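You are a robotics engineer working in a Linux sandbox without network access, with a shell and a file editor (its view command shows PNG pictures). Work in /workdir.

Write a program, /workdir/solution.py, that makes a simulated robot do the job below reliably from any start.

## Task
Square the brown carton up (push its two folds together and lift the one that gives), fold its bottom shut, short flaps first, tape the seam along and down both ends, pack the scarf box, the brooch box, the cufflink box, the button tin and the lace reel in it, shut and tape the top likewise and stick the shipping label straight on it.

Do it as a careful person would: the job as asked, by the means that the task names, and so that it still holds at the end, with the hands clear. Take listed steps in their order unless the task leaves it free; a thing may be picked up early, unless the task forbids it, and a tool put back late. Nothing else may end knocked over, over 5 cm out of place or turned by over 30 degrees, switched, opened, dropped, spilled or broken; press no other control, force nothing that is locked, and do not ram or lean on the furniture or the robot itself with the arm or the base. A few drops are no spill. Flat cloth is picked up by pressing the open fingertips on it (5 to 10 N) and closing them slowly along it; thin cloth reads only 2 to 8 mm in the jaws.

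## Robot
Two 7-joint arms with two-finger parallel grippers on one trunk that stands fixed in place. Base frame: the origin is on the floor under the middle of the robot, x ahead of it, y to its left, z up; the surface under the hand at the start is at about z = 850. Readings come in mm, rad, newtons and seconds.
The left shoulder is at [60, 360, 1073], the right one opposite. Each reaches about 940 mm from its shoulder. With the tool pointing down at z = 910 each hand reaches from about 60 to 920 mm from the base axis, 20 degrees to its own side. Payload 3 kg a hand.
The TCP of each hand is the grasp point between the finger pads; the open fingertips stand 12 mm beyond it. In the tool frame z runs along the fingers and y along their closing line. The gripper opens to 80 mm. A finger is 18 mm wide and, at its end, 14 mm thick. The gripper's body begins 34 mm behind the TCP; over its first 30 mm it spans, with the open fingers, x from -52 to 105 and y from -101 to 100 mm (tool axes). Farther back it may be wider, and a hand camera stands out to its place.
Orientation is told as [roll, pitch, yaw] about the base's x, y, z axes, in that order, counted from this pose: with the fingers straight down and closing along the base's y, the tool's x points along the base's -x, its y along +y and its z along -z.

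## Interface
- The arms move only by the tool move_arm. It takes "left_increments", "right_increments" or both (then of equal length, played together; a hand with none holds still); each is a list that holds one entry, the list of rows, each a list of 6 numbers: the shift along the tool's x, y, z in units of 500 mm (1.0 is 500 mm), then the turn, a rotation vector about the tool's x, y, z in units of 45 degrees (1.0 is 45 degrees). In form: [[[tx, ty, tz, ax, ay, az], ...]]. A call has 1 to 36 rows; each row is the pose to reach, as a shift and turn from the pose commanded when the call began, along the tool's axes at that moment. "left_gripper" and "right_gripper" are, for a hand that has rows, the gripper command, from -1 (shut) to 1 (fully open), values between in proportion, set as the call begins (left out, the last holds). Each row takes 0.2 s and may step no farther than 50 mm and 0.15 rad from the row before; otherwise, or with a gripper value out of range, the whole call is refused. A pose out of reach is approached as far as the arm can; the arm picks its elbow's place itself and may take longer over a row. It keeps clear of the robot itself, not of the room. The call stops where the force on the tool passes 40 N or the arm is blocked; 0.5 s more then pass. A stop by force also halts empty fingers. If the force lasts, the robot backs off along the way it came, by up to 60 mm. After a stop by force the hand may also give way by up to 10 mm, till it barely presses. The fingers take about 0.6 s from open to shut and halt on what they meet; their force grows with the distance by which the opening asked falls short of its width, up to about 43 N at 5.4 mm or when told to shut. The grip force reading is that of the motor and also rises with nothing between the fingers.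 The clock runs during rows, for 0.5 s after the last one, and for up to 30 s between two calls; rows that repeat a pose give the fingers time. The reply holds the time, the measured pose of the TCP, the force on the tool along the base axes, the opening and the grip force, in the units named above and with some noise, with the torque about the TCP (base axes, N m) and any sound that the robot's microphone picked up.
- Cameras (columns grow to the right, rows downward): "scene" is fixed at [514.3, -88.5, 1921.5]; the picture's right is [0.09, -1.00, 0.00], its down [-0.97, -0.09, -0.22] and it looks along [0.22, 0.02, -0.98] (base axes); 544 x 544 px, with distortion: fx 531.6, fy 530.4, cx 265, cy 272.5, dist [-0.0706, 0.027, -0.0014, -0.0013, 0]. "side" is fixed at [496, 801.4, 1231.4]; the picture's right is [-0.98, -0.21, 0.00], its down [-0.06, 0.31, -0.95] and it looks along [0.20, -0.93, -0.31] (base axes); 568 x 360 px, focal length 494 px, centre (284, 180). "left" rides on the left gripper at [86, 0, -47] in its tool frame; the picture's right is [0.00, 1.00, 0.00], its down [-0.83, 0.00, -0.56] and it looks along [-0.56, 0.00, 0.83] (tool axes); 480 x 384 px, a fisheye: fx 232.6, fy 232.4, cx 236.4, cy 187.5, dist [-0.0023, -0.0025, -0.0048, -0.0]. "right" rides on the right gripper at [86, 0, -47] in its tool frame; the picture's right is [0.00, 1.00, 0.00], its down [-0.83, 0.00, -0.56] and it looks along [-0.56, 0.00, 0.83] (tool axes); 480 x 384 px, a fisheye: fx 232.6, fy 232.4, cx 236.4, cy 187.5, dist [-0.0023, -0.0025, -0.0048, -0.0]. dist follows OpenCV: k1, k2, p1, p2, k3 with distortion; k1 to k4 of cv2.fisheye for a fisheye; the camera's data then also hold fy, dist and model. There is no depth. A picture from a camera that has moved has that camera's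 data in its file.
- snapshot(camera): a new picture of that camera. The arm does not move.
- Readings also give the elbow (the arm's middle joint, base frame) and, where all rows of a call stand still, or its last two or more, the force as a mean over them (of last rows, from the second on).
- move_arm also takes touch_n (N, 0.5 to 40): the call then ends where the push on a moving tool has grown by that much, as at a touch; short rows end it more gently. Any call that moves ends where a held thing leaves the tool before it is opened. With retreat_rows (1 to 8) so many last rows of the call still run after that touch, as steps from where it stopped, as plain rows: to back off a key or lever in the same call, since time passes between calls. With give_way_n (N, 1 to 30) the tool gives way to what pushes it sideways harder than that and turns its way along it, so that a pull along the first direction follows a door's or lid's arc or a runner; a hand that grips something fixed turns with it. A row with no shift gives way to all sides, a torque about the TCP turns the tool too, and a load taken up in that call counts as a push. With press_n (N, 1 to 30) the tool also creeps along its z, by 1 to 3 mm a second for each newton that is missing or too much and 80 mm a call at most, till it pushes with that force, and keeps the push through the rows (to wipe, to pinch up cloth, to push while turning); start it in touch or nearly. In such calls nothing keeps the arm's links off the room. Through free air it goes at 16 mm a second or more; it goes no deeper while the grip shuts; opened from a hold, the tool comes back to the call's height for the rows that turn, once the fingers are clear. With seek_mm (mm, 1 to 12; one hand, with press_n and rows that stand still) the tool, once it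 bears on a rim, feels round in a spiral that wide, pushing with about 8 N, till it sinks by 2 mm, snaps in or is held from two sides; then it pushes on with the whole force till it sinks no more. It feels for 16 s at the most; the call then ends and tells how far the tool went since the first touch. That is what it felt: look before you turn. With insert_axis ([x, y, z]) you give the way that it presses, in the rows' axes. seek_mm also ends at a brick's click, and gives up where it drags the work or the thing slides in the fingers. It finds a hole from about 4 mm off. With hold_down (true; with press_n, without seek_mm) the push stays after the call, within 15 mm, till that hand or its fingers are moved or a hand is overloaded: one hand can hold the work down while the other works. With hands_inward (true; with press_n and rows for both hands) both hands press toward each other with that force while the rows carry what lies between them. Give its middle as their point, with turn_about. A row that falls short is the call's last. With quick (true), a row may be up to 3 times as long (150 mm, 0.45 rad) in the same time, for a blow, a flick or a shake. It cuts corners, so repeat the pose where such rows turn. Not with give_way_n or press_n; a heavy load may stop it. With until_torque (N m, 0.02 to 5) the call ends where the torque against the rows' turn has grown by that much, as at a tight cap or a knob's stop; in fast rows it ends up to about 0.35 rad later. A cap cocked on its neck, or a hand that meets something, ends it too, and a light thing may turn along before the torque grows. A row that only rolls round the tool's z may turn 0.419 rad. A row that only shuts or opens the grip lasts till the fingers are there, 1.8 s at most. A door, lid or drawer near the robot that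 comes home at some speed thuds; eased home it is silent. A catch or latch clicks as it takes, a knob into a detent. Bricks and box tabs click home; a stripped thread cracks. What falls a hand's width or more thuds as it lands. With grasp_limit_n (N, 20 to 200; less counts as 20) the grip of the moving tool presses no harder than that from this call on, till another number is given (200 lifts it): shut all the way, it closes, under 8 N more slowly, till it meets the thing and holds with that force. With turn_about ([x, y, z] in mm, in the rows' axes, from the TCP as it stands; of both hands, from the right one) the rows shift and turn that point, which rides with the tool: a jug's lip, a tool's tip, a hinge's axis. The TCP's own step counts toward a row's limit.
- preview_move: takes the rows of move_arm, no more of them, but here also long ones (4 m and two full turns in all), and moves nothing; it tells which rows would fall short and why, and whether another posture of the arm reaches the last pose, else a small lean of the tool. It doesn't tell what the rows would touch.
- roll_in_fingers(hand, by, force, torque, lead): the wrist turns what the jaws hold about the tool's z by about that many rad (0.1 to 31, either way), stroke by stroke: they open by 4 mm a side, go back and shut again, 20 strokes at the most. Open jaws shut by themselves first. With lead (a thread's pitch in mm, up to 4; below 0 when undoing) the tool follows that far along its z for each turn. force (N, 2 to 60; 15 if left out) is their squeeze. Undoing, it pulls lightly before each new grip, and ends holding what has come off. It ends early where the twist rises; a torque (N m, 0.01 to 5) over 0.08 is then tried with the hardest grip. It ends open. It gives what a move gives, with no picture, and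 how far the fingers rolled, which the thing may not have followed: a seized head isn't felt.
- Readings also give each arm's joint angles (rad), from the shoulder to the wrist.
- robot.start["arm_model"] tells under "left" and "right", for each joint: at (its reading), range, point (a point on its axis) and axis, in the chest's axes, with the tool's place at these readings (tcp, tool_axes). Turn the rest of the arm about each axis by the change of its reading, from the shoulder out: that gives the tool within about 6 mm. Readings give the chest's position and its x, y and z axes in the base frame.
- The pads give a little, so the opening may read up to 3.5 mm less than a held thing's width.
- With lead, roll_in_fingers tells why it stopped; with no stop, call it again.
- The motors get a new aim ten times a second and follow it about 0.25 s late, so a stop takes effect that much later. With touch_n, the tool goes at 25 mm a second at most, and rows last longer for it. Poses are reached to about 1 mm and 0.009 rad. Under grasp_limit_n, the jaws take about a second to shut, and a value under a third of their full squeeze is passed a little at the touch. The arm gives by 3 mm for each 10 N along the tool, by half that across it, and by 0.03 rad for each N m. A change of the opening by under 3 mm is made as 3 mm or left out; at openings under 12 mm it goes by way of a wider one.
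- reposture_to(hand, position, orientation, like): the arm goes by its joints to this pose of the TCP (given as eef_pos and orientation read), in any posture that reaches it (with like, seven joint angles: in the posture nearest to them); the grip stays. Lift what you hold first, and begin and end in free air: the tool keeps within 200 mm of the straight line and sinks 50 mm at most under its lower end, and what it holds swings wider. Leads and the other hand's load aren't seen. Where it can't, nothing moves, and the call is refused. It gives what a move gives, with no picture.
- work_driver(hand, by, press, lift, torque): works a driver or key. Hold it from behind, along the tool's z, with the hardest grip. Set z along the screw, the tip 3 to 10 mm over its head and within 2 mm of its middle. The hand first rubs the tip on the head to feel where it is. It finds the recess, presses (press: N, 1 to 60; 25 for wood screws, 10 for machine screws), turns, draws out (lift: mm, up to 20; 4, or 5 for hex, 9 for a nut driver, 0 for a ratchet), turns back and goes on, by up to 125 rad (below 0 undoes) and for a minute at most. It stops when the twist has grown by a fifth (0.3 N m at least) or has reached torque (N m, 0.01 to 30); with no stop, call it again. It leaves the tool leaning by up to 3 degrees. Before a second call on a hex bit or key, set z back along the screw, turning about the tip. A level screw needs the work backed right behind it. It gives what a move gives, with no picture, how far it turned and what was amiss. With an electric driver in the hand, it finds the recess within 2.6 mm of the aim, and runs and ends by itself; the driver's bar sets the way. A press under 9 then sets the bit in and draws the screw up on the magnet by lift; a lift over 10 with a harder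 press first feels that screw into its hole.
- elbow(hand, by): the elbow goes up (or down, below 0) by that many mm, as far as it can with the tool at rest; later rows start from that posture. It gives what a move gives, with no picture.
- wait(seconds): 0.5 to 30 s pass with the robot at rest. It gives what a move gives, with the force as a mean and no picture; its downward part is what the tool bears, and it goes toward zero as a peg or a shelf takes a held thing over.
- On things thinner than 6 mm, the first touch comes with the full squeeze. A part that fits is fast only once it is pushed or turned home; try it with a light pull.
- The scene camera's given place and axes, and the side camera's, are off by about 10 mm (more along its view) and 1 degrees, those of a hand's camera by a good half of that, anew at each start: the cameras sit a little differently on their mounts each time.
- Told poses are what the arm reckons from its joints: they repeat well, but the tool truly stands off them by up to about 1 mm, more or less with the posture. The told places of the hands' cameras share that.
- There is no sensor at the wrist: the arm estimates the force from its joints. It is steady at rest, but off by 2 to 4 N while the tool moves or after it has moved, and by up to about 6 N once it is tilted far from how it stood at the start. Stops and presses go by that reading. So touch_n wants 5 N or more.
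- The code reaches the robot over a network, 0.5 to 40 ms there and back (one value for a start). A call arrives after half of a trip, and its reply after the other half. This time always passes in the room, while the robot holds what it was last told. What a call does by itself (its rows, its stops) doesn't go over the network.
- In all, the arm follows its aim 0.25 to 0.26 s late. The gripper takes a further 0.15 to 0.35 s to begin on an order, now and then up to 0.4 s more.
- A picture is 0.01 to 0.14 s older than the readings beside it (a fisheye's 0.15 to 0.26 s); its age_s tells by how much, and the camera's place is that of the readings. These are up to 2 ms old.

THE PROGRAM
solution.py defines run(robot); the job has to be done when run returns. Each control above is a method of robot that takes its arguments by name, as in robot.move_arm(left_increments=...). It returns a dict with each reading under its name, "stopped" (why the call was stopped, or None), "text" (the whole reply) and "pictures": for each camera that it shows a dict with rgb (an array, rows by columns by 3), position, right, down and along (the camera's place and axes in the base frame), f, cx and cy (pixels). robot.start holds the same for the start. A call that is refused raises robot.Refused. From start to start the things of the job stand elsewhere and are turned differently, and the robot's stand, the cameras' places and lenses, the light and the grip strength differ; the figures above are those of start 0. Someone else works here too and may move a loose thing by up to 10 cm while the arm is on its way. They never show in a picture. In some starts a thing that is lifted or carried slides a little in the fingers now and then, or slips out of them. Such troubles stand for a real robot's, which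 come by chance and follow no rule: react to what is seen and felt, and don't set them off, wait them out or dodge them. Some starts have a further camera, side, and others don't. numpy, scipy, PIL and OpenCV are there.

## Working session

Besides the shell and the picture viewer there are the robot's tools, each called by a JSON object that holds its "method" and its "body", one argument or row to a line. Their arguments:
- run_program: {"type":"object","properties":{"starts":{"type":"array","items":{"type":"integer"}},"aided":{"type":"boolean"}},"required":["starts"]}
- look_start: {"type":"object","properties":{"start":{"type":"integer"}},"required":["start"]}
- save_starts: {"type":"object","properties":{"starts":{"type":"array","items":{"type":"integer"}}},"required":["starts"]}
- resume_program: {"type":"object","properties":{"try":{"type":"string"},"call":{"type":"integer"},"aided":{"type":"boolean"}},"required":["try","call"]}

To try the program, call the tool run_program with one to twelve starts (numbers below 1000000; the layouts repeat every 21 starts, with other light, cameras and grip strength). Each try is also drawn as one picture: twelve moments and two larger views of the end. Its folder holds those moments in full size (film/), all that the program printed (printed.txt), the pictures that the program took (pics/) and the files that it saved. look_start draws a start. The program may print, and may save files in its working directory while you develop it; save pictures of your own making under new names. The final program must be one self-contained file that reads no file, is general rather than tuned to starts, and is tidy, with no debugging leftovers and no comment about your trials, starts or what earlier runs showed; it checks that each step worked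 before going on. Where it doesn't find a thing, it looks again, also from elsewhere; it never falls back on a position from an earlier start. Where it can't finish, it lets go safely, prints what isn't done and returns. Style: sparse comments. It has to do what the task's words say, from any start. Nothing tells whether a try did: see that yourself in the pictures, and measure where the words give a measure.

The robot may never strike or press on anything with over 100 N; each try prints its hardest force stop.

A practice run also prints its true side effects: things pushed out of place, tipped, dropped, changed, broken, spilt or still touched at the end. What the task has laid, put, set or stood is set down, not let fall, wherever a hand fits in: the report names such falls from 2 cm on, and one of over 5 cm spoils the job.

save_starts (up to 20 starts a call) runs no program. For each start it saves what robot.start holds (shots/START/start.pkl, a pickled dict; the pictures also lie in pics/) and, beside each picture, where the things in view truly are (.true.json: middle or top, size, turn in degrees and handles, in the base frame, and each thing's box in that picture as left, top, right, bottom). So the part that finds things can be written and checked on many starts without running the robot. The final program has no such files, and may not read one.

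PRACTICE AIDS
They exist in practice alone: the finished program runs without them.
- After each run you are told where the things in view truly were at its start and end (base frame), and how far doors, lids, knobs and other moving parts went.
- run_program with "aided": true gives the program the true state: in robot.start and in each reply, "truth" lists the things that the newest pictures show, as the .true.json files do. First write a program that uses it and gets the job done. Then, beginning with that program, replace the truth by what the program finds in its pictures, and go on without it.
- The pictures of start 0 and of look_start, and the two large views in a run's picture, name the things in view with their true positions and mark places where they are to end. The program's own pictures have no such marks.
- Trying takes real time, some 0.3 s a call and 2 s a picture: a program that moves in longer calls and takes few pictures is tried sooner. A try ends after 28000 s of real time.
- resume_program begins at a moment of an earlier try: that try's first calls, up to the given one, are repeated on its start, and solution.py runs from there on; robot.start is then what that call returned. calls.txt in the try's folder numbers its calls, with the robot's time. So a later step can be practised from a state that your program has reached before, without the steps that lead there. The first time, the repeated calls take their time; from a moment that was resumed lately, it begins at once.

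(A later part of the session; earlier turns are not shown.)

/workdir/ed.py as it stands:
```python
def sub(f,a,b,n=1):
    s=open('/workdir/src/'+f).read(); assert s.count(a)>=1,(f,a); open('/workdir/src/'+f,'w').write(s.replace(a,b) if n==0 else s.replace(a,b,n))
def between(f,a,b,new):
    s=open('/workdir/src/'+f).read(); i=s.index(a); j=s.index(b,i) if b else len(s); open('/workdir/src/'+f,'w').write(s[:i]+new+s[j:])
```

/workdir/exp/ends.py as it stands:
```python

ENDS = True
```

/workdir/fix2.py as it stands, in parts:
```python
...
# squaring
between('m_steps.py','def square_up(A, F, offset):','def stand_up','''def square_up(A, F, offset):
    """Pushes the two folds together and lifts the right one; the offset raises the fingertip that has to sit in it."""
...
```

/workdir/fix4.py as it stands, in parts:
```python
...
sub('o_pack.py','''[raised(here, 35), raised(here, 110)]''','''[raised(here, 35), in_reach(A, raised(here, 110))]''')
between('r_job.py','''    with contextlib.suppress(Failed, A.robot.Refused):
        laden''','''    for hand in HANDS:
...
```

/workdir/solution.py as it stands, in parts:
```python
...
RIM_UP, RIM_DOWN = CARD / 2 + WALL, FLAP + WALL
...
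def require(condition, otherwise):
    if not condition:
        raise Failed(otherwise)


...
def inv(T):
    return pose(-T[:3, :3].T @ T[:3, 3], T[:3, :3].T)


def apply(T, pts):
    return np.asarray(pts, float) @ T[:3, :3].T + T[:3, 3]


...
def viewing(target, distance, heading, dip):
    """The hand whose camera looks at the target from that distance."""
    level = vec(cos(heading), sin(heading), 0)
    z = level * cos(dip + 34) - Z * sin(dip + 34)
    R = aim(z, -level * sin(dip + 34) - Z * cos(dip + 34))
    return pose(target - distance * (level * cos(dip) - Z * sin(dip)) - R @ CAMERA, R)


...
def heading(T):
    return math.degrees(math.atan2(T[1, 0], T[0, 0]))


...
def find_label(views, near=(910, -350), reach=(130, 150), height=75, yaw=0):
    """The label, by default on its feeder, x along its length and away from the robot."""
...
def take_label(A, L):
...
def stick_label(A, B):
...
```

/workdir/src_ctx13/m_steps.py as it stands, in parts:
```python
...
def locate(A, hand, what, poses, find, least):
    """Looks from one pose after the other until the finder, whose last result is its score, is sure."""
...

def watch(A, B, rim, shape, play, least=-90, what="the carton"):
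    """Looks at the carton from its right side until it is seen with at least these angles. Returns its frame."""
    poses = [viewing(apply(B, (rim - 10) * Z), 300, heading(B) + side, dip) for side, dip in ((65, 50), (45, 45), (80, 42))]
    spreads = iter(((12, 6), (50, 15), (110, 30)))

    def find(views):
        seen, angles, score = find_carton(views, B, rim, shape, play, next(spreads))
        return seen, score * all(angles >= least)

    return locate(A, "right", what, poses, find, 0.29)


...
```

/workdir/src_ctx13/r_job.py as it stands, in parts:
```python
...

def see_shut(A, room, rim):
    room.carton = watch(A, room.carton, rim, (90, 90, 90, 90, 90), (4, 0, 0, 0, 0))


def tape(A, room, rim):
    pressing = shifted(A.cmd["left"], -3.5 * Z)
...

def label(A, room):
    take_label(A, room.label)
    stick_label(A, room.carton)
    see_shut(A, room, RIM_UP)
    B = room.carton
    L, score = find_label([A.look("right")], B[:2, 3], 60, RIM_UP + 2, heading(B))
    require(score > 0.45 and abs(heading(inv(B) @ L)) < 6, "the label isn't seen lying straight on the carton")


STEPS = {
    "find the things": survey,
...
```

View /workdir/v/a.png

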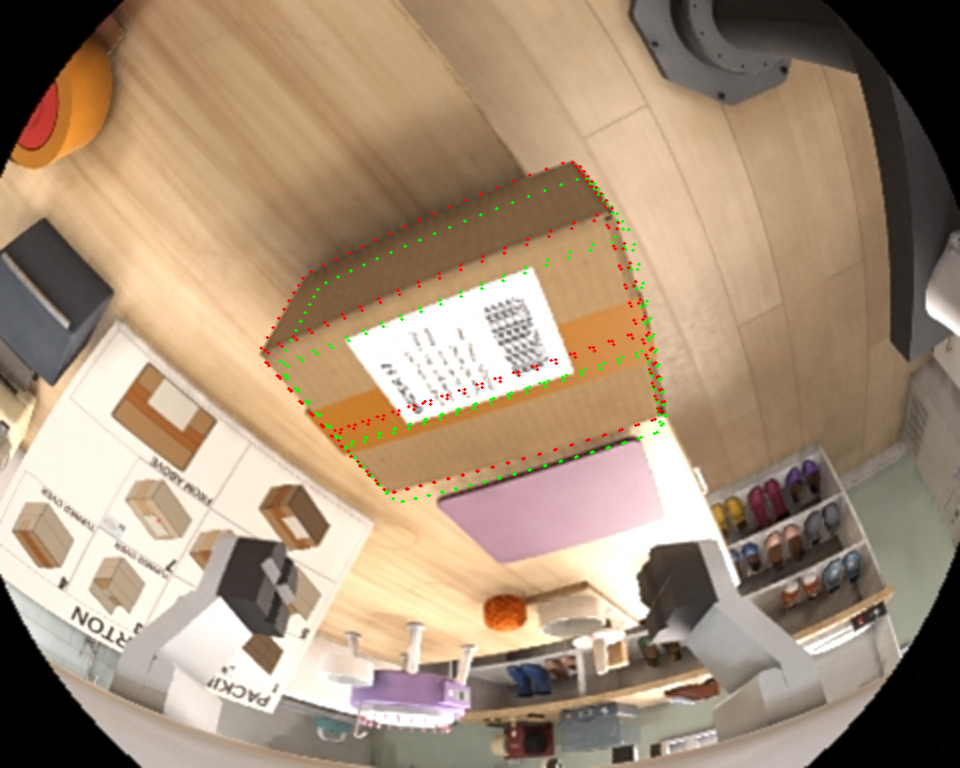

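```bash
cd /workdir && cat > fix7.py <<'E'
exec(open('ed.py').read())
between('r_job.py','def label(A, room):','STEPS = {','''def label(A, room):
    B = room.carton
    take_label(A, room.label)
    stick_label(A, B)
    L = locate(A, "right", "the label on the carton", from_the_right(B, RIM_UP), lambda views: find_label(views, B[:2, 3], 60, RIM_UP + 2, heading(B)), 0.45)
    require(abs(heading(inv(B) @ L)) < 6, "the label lies askew")


''')
sub('m_steps.py','''def watch(A, B, rim''','''def from_the_right(B, rim):
    return [viewing(apply(B, (rim - 10) * Z), 300, heading(B) + side, dip) for side, dip in ((65, 50), (45, 45), (80, 42))]


def watch(A, B, rim''')
sub('m_steps.py','''    poses = [viewing(apply(B, (rim - 10) * Z), 300, heading(B) + side, dip) for side, dip in ((65, 50), (45, 45), (80, 42))]
    spreads''','''    spreads''')
sub('m_steps.py','''locate(A, "right", what, poses, find, 0.29)''','''locate(A, "right", what, from_the_right(B, rim), find, 0.29)''')
sub('r_job.py','''def see_shut(A, room, rim):
    room.carton = watch(A, room.carton, rim, (90, 90, 90, 90, 90), (4, 0, 0, 0, 0))


''','')
sub('r_job.py','''    see_shut(A, room, rim)
''','''    room.carton = watch(A, room.carton, rim, (90, 90, 90, 90, 90), (4, 0, 0, 0, 0))
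''')
E
python3 fix7.py && grep -n "see_shut" src/*.py; ./build.sh exp/ends.py && python3 -m pyflakes solution.py 2>/dev/null | head; cat src/m_steps.py
```

```text
# With its shoulder turned so far the left elbow stands wide, and the wrist stays bent while it works on the flaps.
WIDE = -0.4


def leaning(point, out, tilt, camera=1, corner=TIP):
    """A hand leaning towards `out`, its camera on that side (1) or opposite (-1), `corner` at the point."""
    R = aim(-Z * cos(tilt) - out * sin(tilt), camera * (out * cos(tilt) - Z * sin(tilt)))
    return pose(point - R @ corner, R)


def on_card(A, *hands):
    return all(1.5 < A.width(h) < 6 for h in hands)


def locate(A, hand, what, poses, find, least):
    """Looks from one pose after the other until the finder, whose last result is its score, is sure."""
    for T in poses:
        here = A.cmd[hand]
        *found, score = find([A.look(hand, [shifted(here, max(0, T[2, 3] - 40 - here[2, 3]) * Z), T], grip=80)])
        if score > least:
            return found[0] if len(found) == 1 else found
    raise Failed(f"{what} isn't to be seen")


def slide_flat(A, now, goal, edge):
    """Drags the flat carton to its place, turning it near the table's edge where there is room."""
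    hand, middle = pose(vec(100, 0, 22), aim(-Z, -Y)), pose(75 * X)
    free = vec(min(edge + 115, now[0, 3] + 20), (goal @ middle)[1, 3], TABLE)
    way = [pose(free, T[:3, :3]) @ inv(middle) for T in (now, goal)] if gap(now, goal)[1] > 0.15 else []
    A.go("right", [shifted(now @ hand, 50 * Z), shifted(now @ hand, 12 * Z)], grip=80)
    if A.go("right", shifted(now @ hand, -6 * Z), step=4, touch_n=6):
        hand[2, 3] += A.at("right")[2, 3] - (now @ hand)[2, 3] - 3
        A.go("right", [T @ hand for T in (now, *way, goal)], step=8, turn=0.03, hold=1)
    A.go("right", shifted(A.cmd["right"], 60 * Z))


def square_up(A, F, offset):
    """Pushes the two folds together and lifts the right one; the offset raises the fingertip that has to sit in it."""
    o, u = F[:3, 3], F[:3, 0]

    def left(s, h, tilt=7):
        return leaning(o + s * u + h * Z, -u, tilt, 1, vec(-9, 0, 12))

    def right(s, h, tilt=20):
        return leaning(o + s * u + h * Z, u, tilt, -1, vec(9, 0, 12))

    A.move([left(-150, 180), left(-122, 70)], [right(250, 180), right(272, 70)], grips={"left": 0, "right": 0})
    with contextlib.suppress(Failed):
        A.move(left(-119, 20, 5), right(269, 24, 16), step=12)
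        up = bool(A.move(left(-118, 3.5, 5), right(268, 7.4 + offset, 16), step=3, hold=1, touch_n=12))
        A.move(left(-106, 3.5 + up, 5), right(248, 7.4 + offset + up, 16), step=2, hold=2)
        A.go("right", [right(98 + 150 * cos(a) + a / 5, 2.5 + 150 * sin(a), 14 + a / 3) for a in (6, 12, 20)], step=3)
        angles = (30, 45, 60, 75, 90, 106)
        lefts = [left(-110 - max(0, 36 - 59 * cos(a) / sin(a)), 12 if a > 70 else 4) for a in angles]
        rights = [right(110 + 146 * cos(a), CARD + 146 * sin(a), min(40, a)) for a in angles]
        A.move(lefts, rights, step=6, turn=0.06, hold=4)
        A.move(lefts[:1:-1], rights[:1:-1], step=8)
    A.move([left(-115, 12), left(-135, 40), left(-160, 270)], [right(215, 140, 40), right(250, 170, 40), right(280, 280)], step=15, hold=2)


def stand_up(A, F, shear, B):
    """Takes the lying tube by its upper bottom flap and stands it with that flap on the left."""
    u, v = F[:3, 0], F[:3, 1]
    # Any lower, and the upright gripper would meet the table.
    height = max(110, 1.5 * CARD + SHORT * sin(shear))
    T = pose(apply(F, vec(SHORT * cos(shear), -WALL / 2 - 60, height)), aim(v, -u))
    A.go("left", shifted(A.cmd["left"], vec(-120, 0, 30)), grip=76)
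    A.reposture("left", shifted(T, 220 * Z - 70 * v), like=[1.6, 0.7, -0.7, 1.9, -1.8, 0.9, 1.1])
    A.go("left", [shifted(T, -70 * v), T], step=20, hold=1)
    A.grip("left", 0)
    require(on_card(A, "left"), "the fingers missed the carton's flap")
    end = B @ pose(vec(0, (SHORT + CARD) / 2, RIM_DOWN + 60), DOWN)
    yaw = math.degrees(rotvec(end[:3, :3] @ (rot(-u, 90) @ T[:3, :3]).T)[2])
    way = [shifted(T, 60 * Z), shifted(T, 120 * Z)]
    for t in np.linspace(0, 1, 9)[1:]:
        R = rot(Z, yaw * t**1.5) @ rot(-u, 90 * min(1, 1.3 * t)) @ T[:3, :3]
        p = T[:3, 3] + t * (end - T)[:3, 3]
        way.append(pose(vec(p[0], p[1], B[2, 3] + np.interp(t, (0, 0.25, 0.7, 1), (270, 330, 310, 265))), R))
    A.go("left", way + [shifted(end, 15 * Z)], step=25, turn=0.11)
    A.go("left", end, step=6, hold=1)


def on_flap(B, rim, out, angle, radius, along=0.0):
    """Point and normal on the outside of the flap on the side `out` (carton axes), folded inwards by the angle."""
    hinge = out * vec(LONG, SHORT, 0) / 2 + (rim - SUNK * abs(out[0])) * Z + along * np.cross(Z, out)
    normal = out * cos(angle) + Z * sin(angle)
    return apply(B, hinge + radius * (Z * cos(angle) - out * sin(angle)) + CARD * normal), B[:3, :3] @ normal


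def pushing(B, rim, out, angle, radius, R, along=0.0):
    """Fingertips with axes R rolling on a flap without slip; the jaws are shut if they close across the crease."""
    across = B[:3, :3] @ out @ R
    k = int(abs(across[1]) > abs(across[0]))
    corner = -(9, 14)[k] * np.sign(on_flap(B, rim, out, angle, 0)[1] @ R[:, k])
    point = on_flap(B, rim, out, angle, radius - corner * np.sign(across[k]), along)[0]
    return pose(point - R @ (TIP + corner * np.eye(3)[k]), R)


def flap_grip(B, rim, side, x, angle, shear=90.0, radius=60.0, pitch=0.0):
    hinge = vec(x, SHORT / 2, rim) + (side < 0) * vec(-SHORT * cos(shear), -SHORT * sin(shear), 0)
    return B @ turned(pose(hinge + vec(0, side * CARD / 2, radius), rot(Y, -pitch) @ DOWN), hinge, X, side * angle)


def by_flaps(A, rim, xs, plan, **options):
    """Moves both hands on their long flaps through (carton frame, left angle, right angle)."""
    A.move(*zip(*[(flap_grip(T, rim, 1, xs[0], a), flap_grip(T, rim, -1, xs[1], b)) for T, a, b in plan]), step=20, turn=0.1, **options)


def splay_top(A, B, goal):
    xs = 0, -70
    B, _ = take_flaps(A, B, RIM_UP, xs)
    up = shifted(goal, 100 * Z)
    by_flaps(A, RIM_UP, xs, [(B, -15, -15), (shifted(B, 20 * Z), -30, -30), (up, -50, -55), (up, -70, -80), (up, -85, -105)], hold=2)
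    by_flaps(A, RIM_UP, xs, [(up, -65, -80), (up, -42, -50), (shifted(goal, 10 * Z), -42, -50), (goal, -42, -50)], hold=1)
    A.grip("left", 40)
    A.go("left", [flap_grip(goal, RIM_UP, 1, 0, -42, radius=105), shifted(flap_grip(goal, RIM_UP, 1, 0, -30, radius=130), 20 * Z)], step=20)


def release(A, hand, B, rim, x):
    side = 1 if hand == "left" else -1
    A.grip(hand, 40)
    A.go(hand, flap_grip(B, rim, side, x - 25, -36, radius=105), step=15)


def take_flaps(A, B, rim, xs, shear=90.0):
    """Looks at the open carton and takes both long flaps. Returns its frame and shear."""
    for hand, side, x in zip(HANDS, (1, -1), xs):
        T = flap_grip(B, rim, side, x, 0, shear)
        high = pose(vec(*(T[:2, 3] + side * 60 * B[:2, 1] - 80 * B[:2, 0]), TABLE + max(rim + 180, 320)), T[:3, :3])
        A.ready(hand, high, A.chain[hand].elbow_out(high, WIDE if hand == "left" else 0))
    A.move(A.cmd["left"], A.cmd["right"], grips={"left": 80, "right": 80}, hold=2)
    views = [A.look(h) for h in HANDS]
    seen, shape, score = find_carton(views, B, rim, (shear, 0, 0, 0, 0), (20, 12, 12, 12, 12), (25, 10))
    if score < 0.24:
        views += [A.look(h, shifted(A.cmd[h], vec(-50, 0, 40))) for h in HANDS]
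        seen, shape, score = find_carton(views, B, rim, (shear, 0, 0, 0, 0), (25, 20, 20, 20, 20), (105, 25))
    require(score > 0.2, "the open carton isn't to be seen")
    B = seen
    grips = [flap_grip(B, rim, side, x, 0, shape[0]) for side, x in zip((1, -1), xs)]
    A.move(*[shifted(T, 45 * Z) for T in grips], grips={"left": 60, "right": 60})
    A.move(*grips, step=15, hold=1)
    A.move(*grips, grips={"left": 0, "right": 0}, hold=3)
    require(on_card(A, *HANDS), "the fingers missed a long flap")
    return B, shape[0]


def set_square(A, B, goal, shear):
    x = -70
    A.grip("left", 50)
    A.go("left", shifted(A.cmd["left"], 50 * Z))
    overshear(A, *take_flaps(A, B, RIM_DOWN, (0, x), shear), goal, x)


def overshear(A, B, shear, goal, x):
    plan = [(-15, shear)] + [(-30, a) for a in np.linspace(shear, 144, 9)]
    A.move(*zip(*[(flap_grip(B, RIM_DOWN, 1, 0, f), flap_grip(B, RIM_DOWN, -1, x, f, a)) for f, a in plan]), step=12, turn=0.08, hold=3)
    A.go("right", [flap_grip(B, RIM_DOWN, -1, x, -30, a) for a in (135, 125, 110, 100, 90)], step=12)
    frames = [shifted(B, 6 * Z), shifted(blend(B, goal, 0.5), 6 * Z), shifted(goal, 6 * Z), goal]
    by_flaps(A, RIM_DOWN, (0, x), [(T, -30, -30) for T in frames] + [(goal, a, a) for a in (-45, -58, -68)], hold=3)
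    by_flaps(A, RIM_DOWN, (0, x), [(goal, a, a) for a in (-50, -33)])
    release(A, "right", goal, RIM_DOWN, x)


def from_the_right(B, rim):
    return [viewing(apply(B, (rim - 10) * Z), 300, heading(B) + side, dip) for side, dip in ((65, 50), (45, 45), (80, 42))]


def watch(A, B, rim, shape, play, least=-90, what="the carton"):
    """Looks at the carton from its right side until it is seen with at least these angles. Returns its frame."""
    spreads = iter(((12, 6), (50, 15), (110, 30)))

    def find(views):
        seen, angles, score = find_carton(views, B, rim, shape, play, next(spreads))
        return seen, score * all(angles >= least)

    return locate(A, "right", what, from_the_right(B, rim), find, 0.29)


def sideways(B, pitch, lean=0.0):
    """Axes of the right hand with its jaws along the seam and its camera to the right."""
    return B[:3, :3] @ rot(X, -lean) @ aim(vec(sin(pitch), 0, -cos(pitch)), -Y)


# A push on a short flap skews the open tube and turns the flap towards the held wall. So it is pushed close to that wall, whose
# upright flap guides it in, and the finger drifts off the guide. Columns: angle, radius, y, pitch, lean, angle of the guide.
FAR = np.array([(-15, 53, 37, 22, -20, -5), (20, 54, 37, 16, -20, -4), (50, 54, 25, 6, -14, -2), (78, 54, 13, -2, -9, -1),
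                (102, 54, 13, -2, -8, -1), (112, 53, 13, -1, -6, -22), (128, 50, 13, 3, -2, -36)])
NEAR = np.array([(-25, 64, 22, 42, -20, -3), (30, 64, 22, 42, -20, -2), (65, 60, 18, 42, -12, 2), (90, 57, 17, 42, -5, 2),
                 (104, 56, 17, 40, -3, 0), (128, 50, 17, 24, 0, -24)])


def corner(B, rim, angle):
    return flap_grip(B, rim, 1, -102, angle, pitch=47)


def fold_short(A, B, rim, out, hold):
    table = FAR if out[0] > 0 else NEAR

    def both(angles):
        rows = [(a, *(np.interp(a, table[:, 0], column) for column in table.T[1:])) for a in angles]
        return ([hold(guide) for *_, guide in rows],
                [pushing(B, rim, out, a, radius, sideways(B, pitch, lean), out[0] * y) for a, radius, y, pitch, lean, _ in rows])

    (guide,), (first,) = both(table[:1, 0])
    start = shifted(first, (B[2, 3] + rim + 110 - first[2, 3]) * Z)
    A.go("right", [shifted(A.cmd["right"], (start - A.cmd["right"])[2, 3] * Z), shifted(start, -70 * B[:3, 1])], grip=0)
    A.move(guide, [start, first], step=20, turn=0.1)
    for a in ((0, 15), (30,), (45,), (60,), (75,), (85,), (95,), (102,), (112,), (128,)):
        A.move(*both(a), step=5, turn=0.08)
    A.move(hold(-26), both((112,))[1] + [shifted(both((100,))[1][0], 12 * Z), shifted(both((70,))[1][0], 30 * Z)], step=8)
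    A.go("right", [shifted(A.cmd["right"], 45 * Z), pose(apply(B, vec(20, -130, rim + 120)), sideways(B, 20))])


def regrip(A, way):
    A.grip("left", 40)
    A.go("left", way, step=20)
    A.grip("left", 0)
    require(on_card(A, "left"), "the fingers missed the left flap")


def fold_flaps(A, B, rim):
    ahead, side = B[:3, 0], B[:3, 1]

    def top(x, y, z):
        return apply(B, vec(x, y, rim + z))

    def press(x, z, pitch=0):
        return pose(top(x + middle, -60, z + 12), sideways(B, pitch, 5))

    def push(angle, lift=0):
        return shifted(pushing(B, rim, -Y, angle, 55, sideways(B, 0, -45), 40), lift * Z)

    def astride(angle, lift=0):
        point = on_flap(B, rim, Y, angle, 52, 85)[0] - 23 * side + lift * Z
        return leaning(point, -ahead, 38, corner=vec(9, 0, 12))

    A.go("right", [shifted(A.cmd["right"], 40 * Z), pose(top(20, -150, 130), sideways(B, 20))])
    for out, x, pitch in ((X, -88, 20), (-X, 50, 8)):
        hold = functools.partial(flap_grip, B, rim, 1, x, pitch=pitch)
        regrip(A, hold(-26))
        fold_short(A, B, rim, out, hold)
    A.set_elbow("left", 1160)
    regrip(A, [flap_grip(B, rim, 1, -96, -26, pitch=22), corner(B, rim, -26)])
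    A.go("left", corner(B, rim, -2), turn=0.08)
    seen = watch(A, B, rim, (88, 50, 50, -2, -33), (10, 35, 35, 6, 15), (0, 40, 40, -90, -90), "the carton with its short flaps folded in")
    middle = (inv(B) @ seen)[0, 3]
    A.go("right", press(-18, 75, 15))
    A.go("right", press(-20, 55, 15))
    A.go("right", [press(-12, 42, 15), press(-3, 27, 15)], step=5)
    A.go("right", [press(2, 15, 5), press(2, 8)], step=5)
    A.go("right", press(1, -5), step=5)
    A.go("left", [corner(B, rim, 20), corner(B, rim, 42)], turn=0.08)
    A.go("right", [press(0, 80), pose(top(30, -150, 100), sideways(B, 0, -15)), shifted(push(-50, 40), -35 * side)], step=25)
    A.go("right", [shifted(push(-50), -20 * side), push(-50)], step=10)
    A.go("right", [push(a) for a in (-30, 0, 25, 50, 75, 93)], step=6, hold=1)
    A.go("left", corner(B, rim, 18), turn=0.08)
    A.grip("left", 46)
    A.go("left", astride(14), step=10)
    A.go("left", [astride(a) for a in (30, 50, 75, 94)], step=6, hold=1)
    A.go("right", [push(93, 20), shifted(push(93, 110), -100 * side)], step=20)
    return watch(A, seen, rim, (89, 90, 90, 90, 87), (3, 0, 0, 20, 20), 76, "the carton with its long flaps lying flat")


def retake_top(A, B, goal):
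    T = flap_grip(B, RIM_UP, 1, 0, -37)
    high = shifted(flap_grip(B, RIM_UP, 1, 0, 0), vec(-40, 150, 160))
    A.ready("left", high, A.chain["left"].elbow_out(high, WIDE))
    A.go("left", [flap_grip(B, RIM_UP, 1, 0, -37, radius=130), T], step=25, grip=50)
    A.grip("left", 0, grasp_limit_n=200)
    require(on_card(A, "left"), "the fingers missed the left flap")
    by_flaps(A, RIM_UP, (0, -70), [(B, -30, -30), (blend(B, goal, 0.5), -30, -20), (goal, -30, -8), (goal, -30, -32)])
    release(A, "right", goal, RIM_UP, -70)
```

{"method": "run_program", "body": {
  "starts": [41,42,45,38,48,49,50,51,53,54,55,57],
  "aided": true
}}

```text
start 41: the program ran to its end; ended at 869 s after 425 calls; force stops 0; side effects: none; picture: runs/080_start41/film.png
truly, at the start (base frame, mm): brown carton middle [680.0, -52.0, 852.0], turned -56.0 degrees; scarf box middle [794.0, 205.0, 872.0], turned -110.0 degrees; brown carton inside top [643.0, -77.0, 928.0], turned -56.0 degrees; brooch box middle [730.0, 279.0, 871.0], turned -110.0 degrees; cufflink box middle [698.0, 189.0, 873.0], turned -110.0 degrees; button tin middle [652.0, 307.0, 873.0], turned -110.0 degrees; lace reel middle [620.0, 217.0, 873.0], turned -110.0 degrees; shipping label middle [884.0, -432.0, 925.0], turned -90.0 degrees; brown carton back bottom flap middle [690.0, -226.0, 861.0], turned to 0.0 degrees (shut 90.0, open 0.0); brown carton front bottom flap middle [606.0, -102.0, 852.0], turned to 0.0 degrees (shut 90.0, open 0.0); brown carton right bottom flap middle [713.0, -253.0, 854.0], turned to -0.0 degrees (shut 90.0, open 0.0); brown carton left bottom flap middle [590.0, -71.0, 858.0], turned to 0.0 degrees (shut 90.0, open 0.0); brown carton back wall middle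 [764.0, -176.0, 861.0], turned to 178.0 degrees (shut 90.0, open 0.0); skein middle [680.0, 460.0, 867.0], turned 110.0 degrees; order board middle [714.0, 234.0, 854.0], turned -110.0 degrees; brown carton left wall middle [660.0, -23.0, 858.0], turned to 2.0 degrees (shut 90.0, open 0.0)
truly, at the end (base frame, mm): brown carton middle [653.0, -114.0, 902.0], turned 170.0 degrees; scarf box middle [672.0, -50.0, 868.0], turned -98.0 degrees; brown carton inside top [667.0, -39.0, 858.0], turned 170.0 degrees; brooch box middle [667.0, -85.0, 895.0], turned -98.0 degrees; cufflink box middle [677.0, -25.0, 897.0], turned -102.0 degrees; button tin middle [668.0, -81.0, 923.0], turned -70.0 degrees; lace reel middle [677.0, -28.0, 927.0], turned -79.0 degrees; shipping label middle [660.0, -66.0, 955.0], turned -100.0 degrees; brown carton front top flap middle [660.0, -77.0, 953.0], turned to 90.2 degrees (shut 90.0, open 0.0); brown carton right top flap middle [593.0, -25.0, 949.0], turned to 89.9 degrees (shut 90.0, open 0.0); brown carton back top flap middle [672.0, 0.0, 953.0], turned to 90.2 degrees (shut 90.0, open 0.0); brown carton left top flap middle [738.0, -52.0, 949.0], turned to 89.9 degrees (shut 90.0, open 0.0); brown carton right wall middle [556.0, -19.0, 903.0], turned to 89.3 degrees (shut 90.0, open 0.0); brown carton back wall middle [678.0, 37.0, 903.0], turned to 90.7 degrees (shut 90.0, open 0.0); brown carton front bottom flap middle [660.0, -77.0, 852.0], turned to 89.9 degrees (shut 90.0, open 0.0); brown carton left wall middle [776.0, -58.0, 903.0], turned to 89.3 degrees (shut 90.0, open 0.0)
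truly, parts that move: brown carton back bottom flap turns from 90 (shut) to 0 (open) degrees: 0 at the start, -67.9 to 90.3 on the way, 89.9 at the end; brown carton front bottom flap turns from 90 (shut) to 0 (open) degrees: 0 at the start, -67.6 to 90.3 on the way, 89.9 at the end; brown carton right bottom flap turns from 90 (shut) to 0 (open) degrees: -0 at the start, -0 to 114.9 on the way, 89.7 at the end; brown carton left bottom flap turns from 90 (shut) to 0 (open) degrees: 0 at the start, -0.3 to 111.8 on the way, 89.7 at the end; brown carton back wall turns from 90 (shut) to 0 (open) degrees: 178 at the start, 45 to 178 on the way, 90.7 at the end; brown carton left wall turns from 90 (shut) to 0 (open) degrees: 2 at the start, 2 to 135 on the way, 89.3 at the end; brown carton left top flap turns from 90 (shut) to 0 (open) degrees: 0 at the start, -1.8 to 127.3 on the way, 89.9 at the end; brown carton front top flap turns from 90 (shut) to 0 (open) degrees: 0 at the start, -104 to 90.3 on the way, 90.2 at the end

start 42: the program ran to its end; ended at 850 s after 411 calls; force stops 0; side effects: none; picture: runs/080_start42/film.png
truly, at the start (base frame, mm): brown carton middle [748.0, -86.0, 852.0], turned -102.0 degrees; scarf box middle [729.0, 293.0, 872.0], turned 11.0 degrees; brown carton inside top [705.0, -77.0, 928.0], turned -102.0 degrees; brooch box middle [698.0, 201.0, 871.0], turned 11.0 degrees; cufflink box middle [793.0, 219.0, 873.0], turned 11.0 degrees; button tin middle [715.0, 119.0, 873.0], turned 11.0 degrees; lace reel middle [809.0, 138.0, 873.0], turned 11.0 degrees; shipping label middle [895.0, -419.0, 925.0], turned -88.0 degrees; brown carton back bottom flap middle [630.0, -214.0, 861.0], turned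 to 0.0 degrees (shut 90.0, open 0.0); brown carton right bottom flap middle [627.0, -249.0, 854.0], turned to -0.0 degrees (shut 90.0, open 0.0); brown carton back wall middle [717.0, -232.0, 861.0], turned to 178.0 degrees (shut 90.0, open 0.0); brown carton right wall middle [710.0, -267.0, 854.0], turned to 2.0 degrees (shut 90.0, open 0.0); brown carton front bottom flap middle [661.0, -67.0, 852.0], turned to 0.0 degrees (shut 90.0, open 0.0); brown carton right top flap middle [793.0, -284.0, 854.0], turned to -0.0 degrees (shut 90.0, open 0.0); brown carton back top flap middle [804.0, -251.0, 861.0], turned to 0.0 degrees (shut 90.0, open 0.0); brown carton left bottom flap middle [672.0, -34.0, 858.0], turned to 0.0 degrees (shut 90.0, open 0.0)
truly, at the end (base frame, mm): brown carton middle [659.0, -139.0, 902.0], turned 170.0 degrees; scarf box middle [671.0, -81.0, 868.0], turned 80.0 degrees; brown carton inside top [673.0, -63.0, 858.0], turned 170.0 degrees; brooch box middle [666.0, -110.0, 895.0], turned -9.0 degrees; cufflink box middle [675.0, -54.0, 897.0], turned 81.0 degrees; button tin middle [665.0, -107.0, 923.0], turned 52.0 degrees; lace reel middle [675.0, -54.0, 927.0], turned 42.0 degrees; shipping label middle [664.0, -89.0, 955.0], turned -100.0 degrees; brown carton front top flap middle [666.0, -102.0, 953.0], turned to 90.1 degrees (shut 90.0, open 0.0); brown carton right top flap middle [599.0, -50.0, 949.0], turned to 89.9 degrees (shut 90.0, open 0.0); brown carton back top flap middle [677.0, -25.0, 953.0], turned to 90.2 degrees (shut 90.0, open 0.0); brown carton left top flap middle [744.0, -77.0, 949.0], turned to 89.9 degrees (shut 90.0, open 0.0); brown carton right wall middle [562.0, -44.0, 903.0], turned to 89.2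 degrees (shut 90.0, open 0.0); brown carton back wall middle [684.0, 13.0, 903.0], turned to 90.8 degrees (shut 90.0, open 0.0); brown carton front bottom flap middle [666.0, -101.0, 852.0], turned to 89.8 degrees (shut 90.0, open 0.0); brown carton left wall middle [782.0, -82.0, 903.0], turned to 89.2 degrees (shut 90.0, open 0.0)
truly, parts that move: brown carton back bottom flap turns from 90 (shut) to 0 (open) degrees: 0 at the start, -68.1 to 90.3 on the way, 89.8 at the end; brown carton right bottom flap turns from 90 (shut) to 0 (open) degrees: -0 at the start, -0 to 121.1 on the way, 89.7 at the end; brown carton back wall turns from 90 (shut) to 0 (open) degrees: 178 at the start, 45 to 178 on the way, 90.8 at the end; brown carton right wall turns from 90 (shut) to 0 (open) degrees: 2 at the start, 2 to 135 on the way, 89.2 at the end; brown carton front bottom flap turns from 90 (shut) to 0 (open) degrees: 0 at the start, -67.8 to 90.2 on the way, 89.8 at the end; brown carton right top flap turns from 90 (shut) to 0 (open) degrees: -0 at the start, -0 to 119.1 on the way, 89.9 at the end; brown carton back top flap turns from 90 (shut) to 0 (open) degrees: 0 at the start, -83 to 90.3 on the way, 90.2 at the end; brown carton left bottom flap turns from 90 (shut) to 0 (open) degrees: 0 at the start, -0.1 to 113.2 on the way, 89.7 at the end

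start 45: the program ran to its end; ended at 297 s after 145 calls; force stops 0; side effects: none; picture: runs/080_start45/film.png
truly, at the start (base frame, mm): brown carton middle [681.0, -115.0, 852.0], turned -95.0 degrees; scarf box middle [782.0, 151.0, 872.0], turned -132.0 degrees; brown carton inside top [637.0, -112.0, 928.0], turned -95.0 degrees; brooch box middle [751.0, 243.0, 871.0], turned -132.0 degrees; cufflink box middle [686.0, 172.0, 873.0], turned -132.0 degrees; button tin middle [689.0, 299.0, 873.0], turned -132.0 degrees; lace reel middle [625.0, 227.0, 873.0], turned -132.0 degrees; shipping label middle [938.0, -438.0, 925.0], turned -97.0 degrees; brown carton back bottom flap middle [581.0, -257.0, 861.0], turned to 0.0 degrees (shut 90.0, open 0.0); brown carton right bottom flap middle [582.0, -293.0, 854.0], turned to -0.0 degrees (shut 90.0, open 0.0); brown carton front bottom flap middle [593.0, -108.0, 852.0], turned to 0.0 degrees (shut 90.0, open 0.0); brown carton left bottom flap middle [600.0, -73.0, 858.0], turned to 0.0 degrees (shut 90.0, open 0.0); brown carton back wall middle [670.0, -264.0, 861.0], turned to 178.0 degrees (shut 90.0, open 0.0); skein middle [680.0, 460.0, 867.0], turned 110.0 degrees; order board middle [718.0, 208.0, 854.0], turned -132.0 degrees; brown carton left wall middle [684.0, -80.0, 858.0], turned to 2.0 degrees (shut 90.0, open 0.0)
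truly, at the end (base frame, mm): brown carton middle [645.0, -151.0, 976.0], turned -9.0 degrees; scarf box middle [782.0, 151.0, 872.0], turned -132.0 degrees; brown carton inside top [657.0, -75.0, 1021.0], turned -9.0 degrees; brooch box middle [751.0, 243.0, 871.0], turned -132.0 degrees; cufflink box middle [686.0, 172.0, 873.0], turned -132.0 degrees; button tin middle [689.0, 299.0, 873.0], turned -132.0 degrees; lace reel middle [625.0, 227.0, 873.0], turned -132.0 degrees; shipping label middle [938.0, -438.0, 925.0], turned -97.0 degrees; brown carton front bottom flap middle [650.0, -121.0, 1051.0], turned to 52.3 degrees (shut 90.0, open 0.0); brown carton left bottom flap middle [585.0, -64.0, 1025.0], turned to 87.9 degrees (shut 90.0, open 0.0); brown carton left wall middle [548.0, -58.0, 976.0], turned to 88.9 degrees (shut 90.0, open 0.0); brown carton back bottom flap middle [667.0, -29.0, 1050.0], turned to 52.4 degrees (shut 90.0, open 0.0); brown carton right bottom flap middle [731.0, -86.0, 1025.0], turned to 87.9 degrees (shut 90.0, open 0.0); brown carton front top flap middle [645.0, -150.0, 888.0], turned to 0.9 degrees (shut 90.0, open 0.0); brown carton back wall middle [672.0, 0.0, 976.0], turned to 91.1 degrees (shut 90.0, open 0.0); brown carton left top flap middle [548.0, -58.0, 892.0], turned to -0.0 degrees (shut 90.0, open 0.0)
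truly, parts that move: brown carton back bottom flap turns from 90 (shut) to 0 (open) degrees: 0 at the start, -67.8 to 89.8 on the way, 52.4 at the end; brown carton right bottom flap turns from 90 (shut) to 0 (open) degrees: -0 at the start, -0 to 122.3 on the way, 87.9 at the end; brown carton front bottom flap turns from 90 (shut) to 0 (open) degrees: 0 at the start, -67.9 to 90.3 on the way, 52.3 at the end; brown carton left bottom flap turns from 90 (shut) to 0 (open) degrees: 0 at the start, 0 to 115.9 on the way, 87.9 at the end; brown carton back wall turns from 90 (shut) to 0 (open) degrees: 178 at the start, 45 to 178 on the way, 91.1 at the end; brown carton left wall turns from 90 (shut) to 0 (open) degrees: 2 at the start, 2 to 135 on the way, 88.9 at the end; brown carton back top flap turns from 90 (shut) to 0 (open) degrees: 0 at the start, -0.6 to 1.8 on the way, -0.5 at the end; brown carton front top flap turns from 90 (shut) to 0 (open) degrees: 0 at the start, 0 to 4.5 on the way, 0.9 at the end

start 38: the program ran to its end; ended at 855 s after 420 calls; force stops 0; side effects: none; picture: runs/080_start38/film.png
truly, at the start (base frame, mm): brown carton middle [687.0, 13.0, 852.0], turned -84.0 degrees; scarf box middle [638.0, 273.0, 872.0], turned 83.0 degrees; brown carton inside top [643.0, 8.0, 928.0], turned -84.0 degrees; brooch box middle [716.0, 214.0, 871.0], turned 83.0 degrees; cufflink box middle [728.0, 310.0, 873.0], turned 83.0 degrees; button tin middle [798.0, 204.0, 873.0], turned 83.0 degrees; lace reel middle [810.0, 299.0, 873.0], turned 83.0 degrees; shipping label middle [910.0, -328.0, 925.0], turned -87.0 degrees; brown carton back bottom flap middle [615.0, -146.0, 861.0], turned to 0.0 degrees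 (shut 90.0, open 0.0); brown carton right bottom flap middle [623.0, -181.0, 854.0], turned to -0.0 degrees (shut 90.0, open 0.0); brown carton back wall middle [703.0, -136.0, 861.0], turned to 178.0 degrees (shut 90.0, open 0.0); brown carton front bottom flap middle [599.0, 3.0, 852.0], turned to 0.0 degrees (shut 90.0, open 0.0); brown carton right wall middle [707.0, -172.0, 854.0], turned to 2.0 degrees (shut 90.0, open 0.0); brown carton left bottom flap middle [599.0, 38.0, 858.0], turned to 0.0 degrees (shut 90.0, open 0.0); order board middle [722.0, 262.0, 854.0], turned 83.0 degrees; skein middle [680.0, 560.0, 867.0], turned 110.0 degrees
truly, at the end (base frame, mm): brown carton middle [657.0, -116.0, 902.0], turned 170.0 degrees; scarf box middle [670.0, -55.0, 868.0], turned 80.0 degrees; brown carton inside top [671.0, -40.0, 858.0], turned 170.0 degrees; brooch box middle [664.0, -84.0, 895.0], turned 80.0 degrees; cufflink box middle [674.0, -27.0, 897.0], turned 80.0 degrees; button tin middle [664.0, -84.0, 923.0], turned 102.0 degrees; lace reel middle [674.0, -31.0, 927.0], turned 114.0 degrees; shipping label middle [662.0, -66.0, 955.0], turned -101.0 degrees; brown carton front top flap middle [664.0, -78.0, 953.0], turned to 90.2 degrees (shut 90.0, open 0.0); brown carton right top flap middle [597.0, -27.0, 949.0], turned to 89.9 degrees (shut 90.0, open 0.0); brown carton back top flap middle [675.0, -2.0, 953.0], turned to 90.2 degrees (shut 90.0, open 0.0); brown carton left top flap middle [742.0, -53.0, 949.0], turned to 89.9 degrees (shut 90.0, open 0.0); brown carton right wall middle [560.0, -20.0, 903.0], turned to 89.2 degrees (shut 90.0, open 0.0); brown carton back wall middle [682.0, 36.0, 903.0], turned to 90.8 degrees (shut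 90.0, open 0.0); brown carton front bottom flap middle [664.0, -78.0, 852.0], turned to 89.8 degrees (shut 90.0, open 0.0); brown carton left wall middle [780.0, -59.0, 903.0], turned to 89.2 degrees (shut 90.0, open 0.0)
truly, parts that move: brown carton back bottom flap turns from 90 (shut) to 0 (open) degrees: 0 at the start, -68 to 90.3 on the way, 89.8 at the end; brown carton right bottom flap turns from 90 (shut) to 0 (open) degrees: -0 at the start, -0 to 125.3 on the way, 89.7 at the end; brown carton back wall turns from 90 (shut) to 0 (open) degrees: 178 at the start, 45 to 178 on the way, 90.8 at the end; brown carton front bottom flap turns from 90 (shut) to 0 (open) degrees: 0 at the start, -67.9 to 90.3 on the way, 89.8 at the end; brown carton right wall turns from 90 (shut) to 0 (open) degrees: 2 at the start, 2 to 135 on the way, 89.2 at the end; brown carton left bottom flap turns from 90 (shut) to 0 (open) degrees: 0 at the start, -0.7 to 112.8 on the way, 89.7 at the end; brown carton left wall turns from 90 (shut) to 0 (open) degrees: 2 at the start, 2 to 135 on the way, 89.2 at the end; brown carton left top flap turns from 90 (shut) to 0 (open) degrees: 0 at the start, 0 to 121.9 on the way, 89.9 at the end

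start 48: the program ran to its end; ended at 835 s after 412 calls; force stops 0; side effects: none; picture: runs/080_start48/film.png
truly, at the start (base frame, mm): brown carton middle [725.0, -89.0, 852.0], turned -83.0 degrees; scarf box middle [711.0, 286.0, 872.0], turned 16.0 degrees; brown carton inside top [681.0, -95.0, 928.0], turned -83.0 degrees; brooch box middle [687.0, 191.0, 871.0], turned 16.0 degrees; cufflink box middle [780.0, 217.0, 873.0], turned 16.0 degrees; button tin middle [710.0, 111.0, 873.0], turned 16.0 degrees; lace reel middle [802.0, 137.0, 873.0], turned 16.0 degrees; shipping label middle [874.0, -425.0, 925.0], turned -91.0 degrees; brown carton back bottom flap middle [656.0, -249.0, 861.0], turned to 0.0 degrees (shut 90.0, open 0.0); brown carton right bottom flap middle [664.0, -283.0, 854.0], turned to -0.0 degrees (shut 90.0, open 0.0); brown carton back wall middle [744.0, -238.0, 861.0], turned to 178.0 degrees (shut 90.0, open 0.0); brown carton right wall middle [749.0, -273.0, 854.0], turned to 2.0 degrees (shut 90.0, open 0.0); brown carton front bottom flap middle [637.0, -100.0, 852.0], turned to 0.0 degrees (shut 90.0, open 0.0); order board middle [734.0, 204.0, 854.0], turned 16.0 degrees; brown carton left bottom flap middle [636.0, -65.0, 858.0], turned to 0.0 degrees (shut 90.0, open 0.0); skein middle [680.0, 460.0, 867.0], turned 110.0 degrees
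truly, at the end (base frame, mm): brown carton middle [657.0, -150.0, 902.0], turned 170.0 degrees; scarf box middle [669.0, -91.0, 868.0], turned 80.0 degrees; brown carton inside top [671.0, -74.0, 858.0], turned 170.0 degrees; brooch box middle [663.0, -121.0, 895.0], turned -10.0 degrees; cufflink box middle [675.0, -63.0, 897.0], turned 80.0 degrees; button tin middle [664.0, -120.0, 923.0], turned 55.0 degrees; lace reel middle [671.0, -64.0, 927.0], turned 46.0 degrees; shipping label middle [659.0, -102.0, 955.0], turned -101.0 degrees; brown carton front top flap middle [664.0, -112.0, 953.0], turned to 90.2 degrees (shut 90.0, open 0.0); brown carton right top flap middle [597.0, -61.0, 949.0], turned to 89.9 degrees (shut 90.0, open 0.0); brown carton back top flap middle [675.0, -36.0, 953.0], turned to 90.2 degrees (shut 90.0, open 0.0); brown carton left top flap middle [742.0, -88.0, 949.0], turned to 89.9 degrees (shut 90.0, open 0.0); brown carton right wall middle [559.0, -54.0, 903.0], turned to 89.2 degrees (shut 90.0, open 0.0); brown carton back wall middle [682.0, 2.0, 903.0], turned to 90.8 degrees (shut 90.0, open 0.0); brown carton front bottom flap middle [664.0, -112.0, 852.0], turned to 89.9 degrees (shut 90.0, open 0.0); brown carton left wall middle [780.0, -94.0, 903.0], turned to 89.2 degrees (shut 90.0, open 0.0)
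truly, parts that move: brown carton back bottom flap turns from 90 (shut) to 0 (open) degrees: 0 at the start, -67.9 to 90.3 on the way, 89.9 at the end; brown carton right bottom flap turns from 90 (shut) to 0 (open) degrees: -0 at the start, -0 to 122.7 on the way, 89.7 at the end; brown carton back wall turns from 90 (shut) to 0 (open) degrees: 178 at the start, 45 to 178 on the way, 90.8 at the end; brown carton right wall turns from 90 (shut) to 0 (open) degrees: 2 at the start, 2 to 135 on the way, 89.2 at the end; brown carton front bottom flap turns from 90 (shut) to 0 (open) degrees: 0 at the start, -67.9 to 90.3 on the way, 89.9 at the end; brown carton left bottom flap turns from 90 (shut) to 0 (open) degrees: 0 at the start, -0.2 to 113.9 on the way, 89.7 at the end; brown carton back top flap turns from 90 (shut) to 0 (open) degrees: 0 at the start, -78.4 to 90.3 on the way, 90.2 at the end; brown carton left wall turns from 90 (shut) to 0 (open) degrees: 2 at the start, 2 to 135 on the way, 89.2 at the end

start 49: the program ran to its end; ended at 852 s after 422 calls; force stops 0; side effects: none; picture: runs/080_start49/film.png
truly, at the start (base frame, mm): brown carton middle [714.0, 26.0, 852.0], turned -82.0 degrees; scarf box middle [653.0, 274.0, 872.0], turned 89.0 degrees; brown carton inside top [670.0, 19.0, 928.0], turned -82.0 degrees; brooch box middle [737.0, 224.0, 871.0], turned 89.0 degrees; cufflink box middle [739.0, 320.0, 873.0], turned 89.0 degrees; button tin middle [820.0, 223.0, 873.0], turned 89.0 degrees; lace reel middle [822.0, 319.0, 873.0], turned 89.0 degrees; shipping label middle [880.0, -329.0, 925.0], turned -89.0 degrees; order board middle [738.0, 272.0, 854.0], turned 89.0 degrees; brown carton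 right bottom flap middle [658.0, -170.0, 854.0], turned to -0.0 degrees (shut 90.0, open 0.0); brown carton back bottom flap middle [648.0, -136.0, 861.0], turned to 0.0 degrees (shut 90.0, open 0.0); skein middle [680.0, 560.0, 867.0], turned 110.0 degrees; brown carton right wall middle [742.0, -157.0, 854.0], turned to 2.0 degrees (shut 90.0, open 0.0); brown carton left bottom flap middle [625.0, 48.0, 858.0], turned to 0.0 degrees (shut 90.0, open 0.0); brown carton back wall middle [736.0, -122.0, 861.0], turned to 178.0 degrees (shut 90.0, open 0.0); brown carton left wall middle [709.0, 61.0, 858.0], turned to 2.0 degrees (shut 90.0, open 0.0)
truly, at the end (base frame, mm): brown carton middle [633.0, -115.0, 902.0], turned 166.0 degrees; scarf box middle [653.0, -59.0, 868.0], turned 77.0 degrees; brown carton inside top [651.0, -41.0, 858.0], turned 166.0 degrees; brooch box middle [646.0, -88.0, 895.0], turned 76.0 degrees; cufflink box middle [659.0, -32.0, 897.0], turned 166.0 degrees; button tin middle [645.0, -87.0, 923.0], turned 125.0 degrees; lace reel middle [655.0, -33.0, 927.0], turned 115.0 degrees; shipping label middle [640.0, -67.0, 955.0], turned -103.0 degrees; brown carton front top flap middle [642.0, -78.0, 953.0], turned to 90.2 degrees (shut 90.0, open 0.0); brown carton right top flap middle [579.0, -23.0, 949.0], turned to 89.9 degrees (shut 90.0, open 0.0); brown carton back top flap middle [660.0, -3.0, 953.0], turned to 90.2 degrees (shut 90.0, open 0.0); brown carton left top flap middle [722.0, -58.0, 949.0], turned to 89.9 degrees (shut 90.0, open 0.0); brown carton right wall middle [542.0, -13.0, 903.0], turned to 89.7 degrees (shut 90.0, open 0.0); brown carton left wall middle [759.0, -67.0, 903.0], turned to 89.7 degrees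 (shut 90.0, open 0.0); brown carton back wall middle [669.0, 34.0, 903.0], turned to 90.3 degrees (shut 90.0, open 0.0); brown carton front bottom flap middle [642.0, -78.0, 852.0], turned to 89.9 degrees (shut 90.0, open 0.0)
truly, parts that move: brown carton right bottom flap turns from 90 (shut) to 0 (open) degrees: -0 at the start, -0 to 122.9 on the way, 89.7 at the end; brown carton back bottom flap turns from 90 (shut) to 0 (open) degrees: 0 at the start, -68 to 90.3 on the way, 89.9 at the end; brown carton right wall turns from 90 (shut) to 0 (open) degrees: 2 at the start, 2 to 135 on the way, 89.7 at the end; brown carton left bottom flap turns from 90 (shut) to 0 (open) degrees: 0 at the start, -0.2 to 114.4 on the way, 89.7 at the end; brown carton back wall turns from 90 (shut) to 0 (open) degrees: 178 at the start, 45 to 178 on the way, 90.3 at the end; brown carton left wall turns from 90 (shut) to 0 (open) degrees: 2 at the start, 2 to 135 on the way, 89.7 at the end; brown carton right top flap turns from 90 (shut) to 0 (open) degrees: -0 at the start, -0 to 114.9 on the way, 89.9 at the end; brown carton front bottom flap turns from 90 (shut) to 0 (open) degrees: 0.1 at the start, -68 to 90.3 on the way, 89.9 at the end

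start 50: the program ran to its end; ended at 872 s after 424 calls; force stops 0; side effects: none; picture: runs/080_start50/film.png
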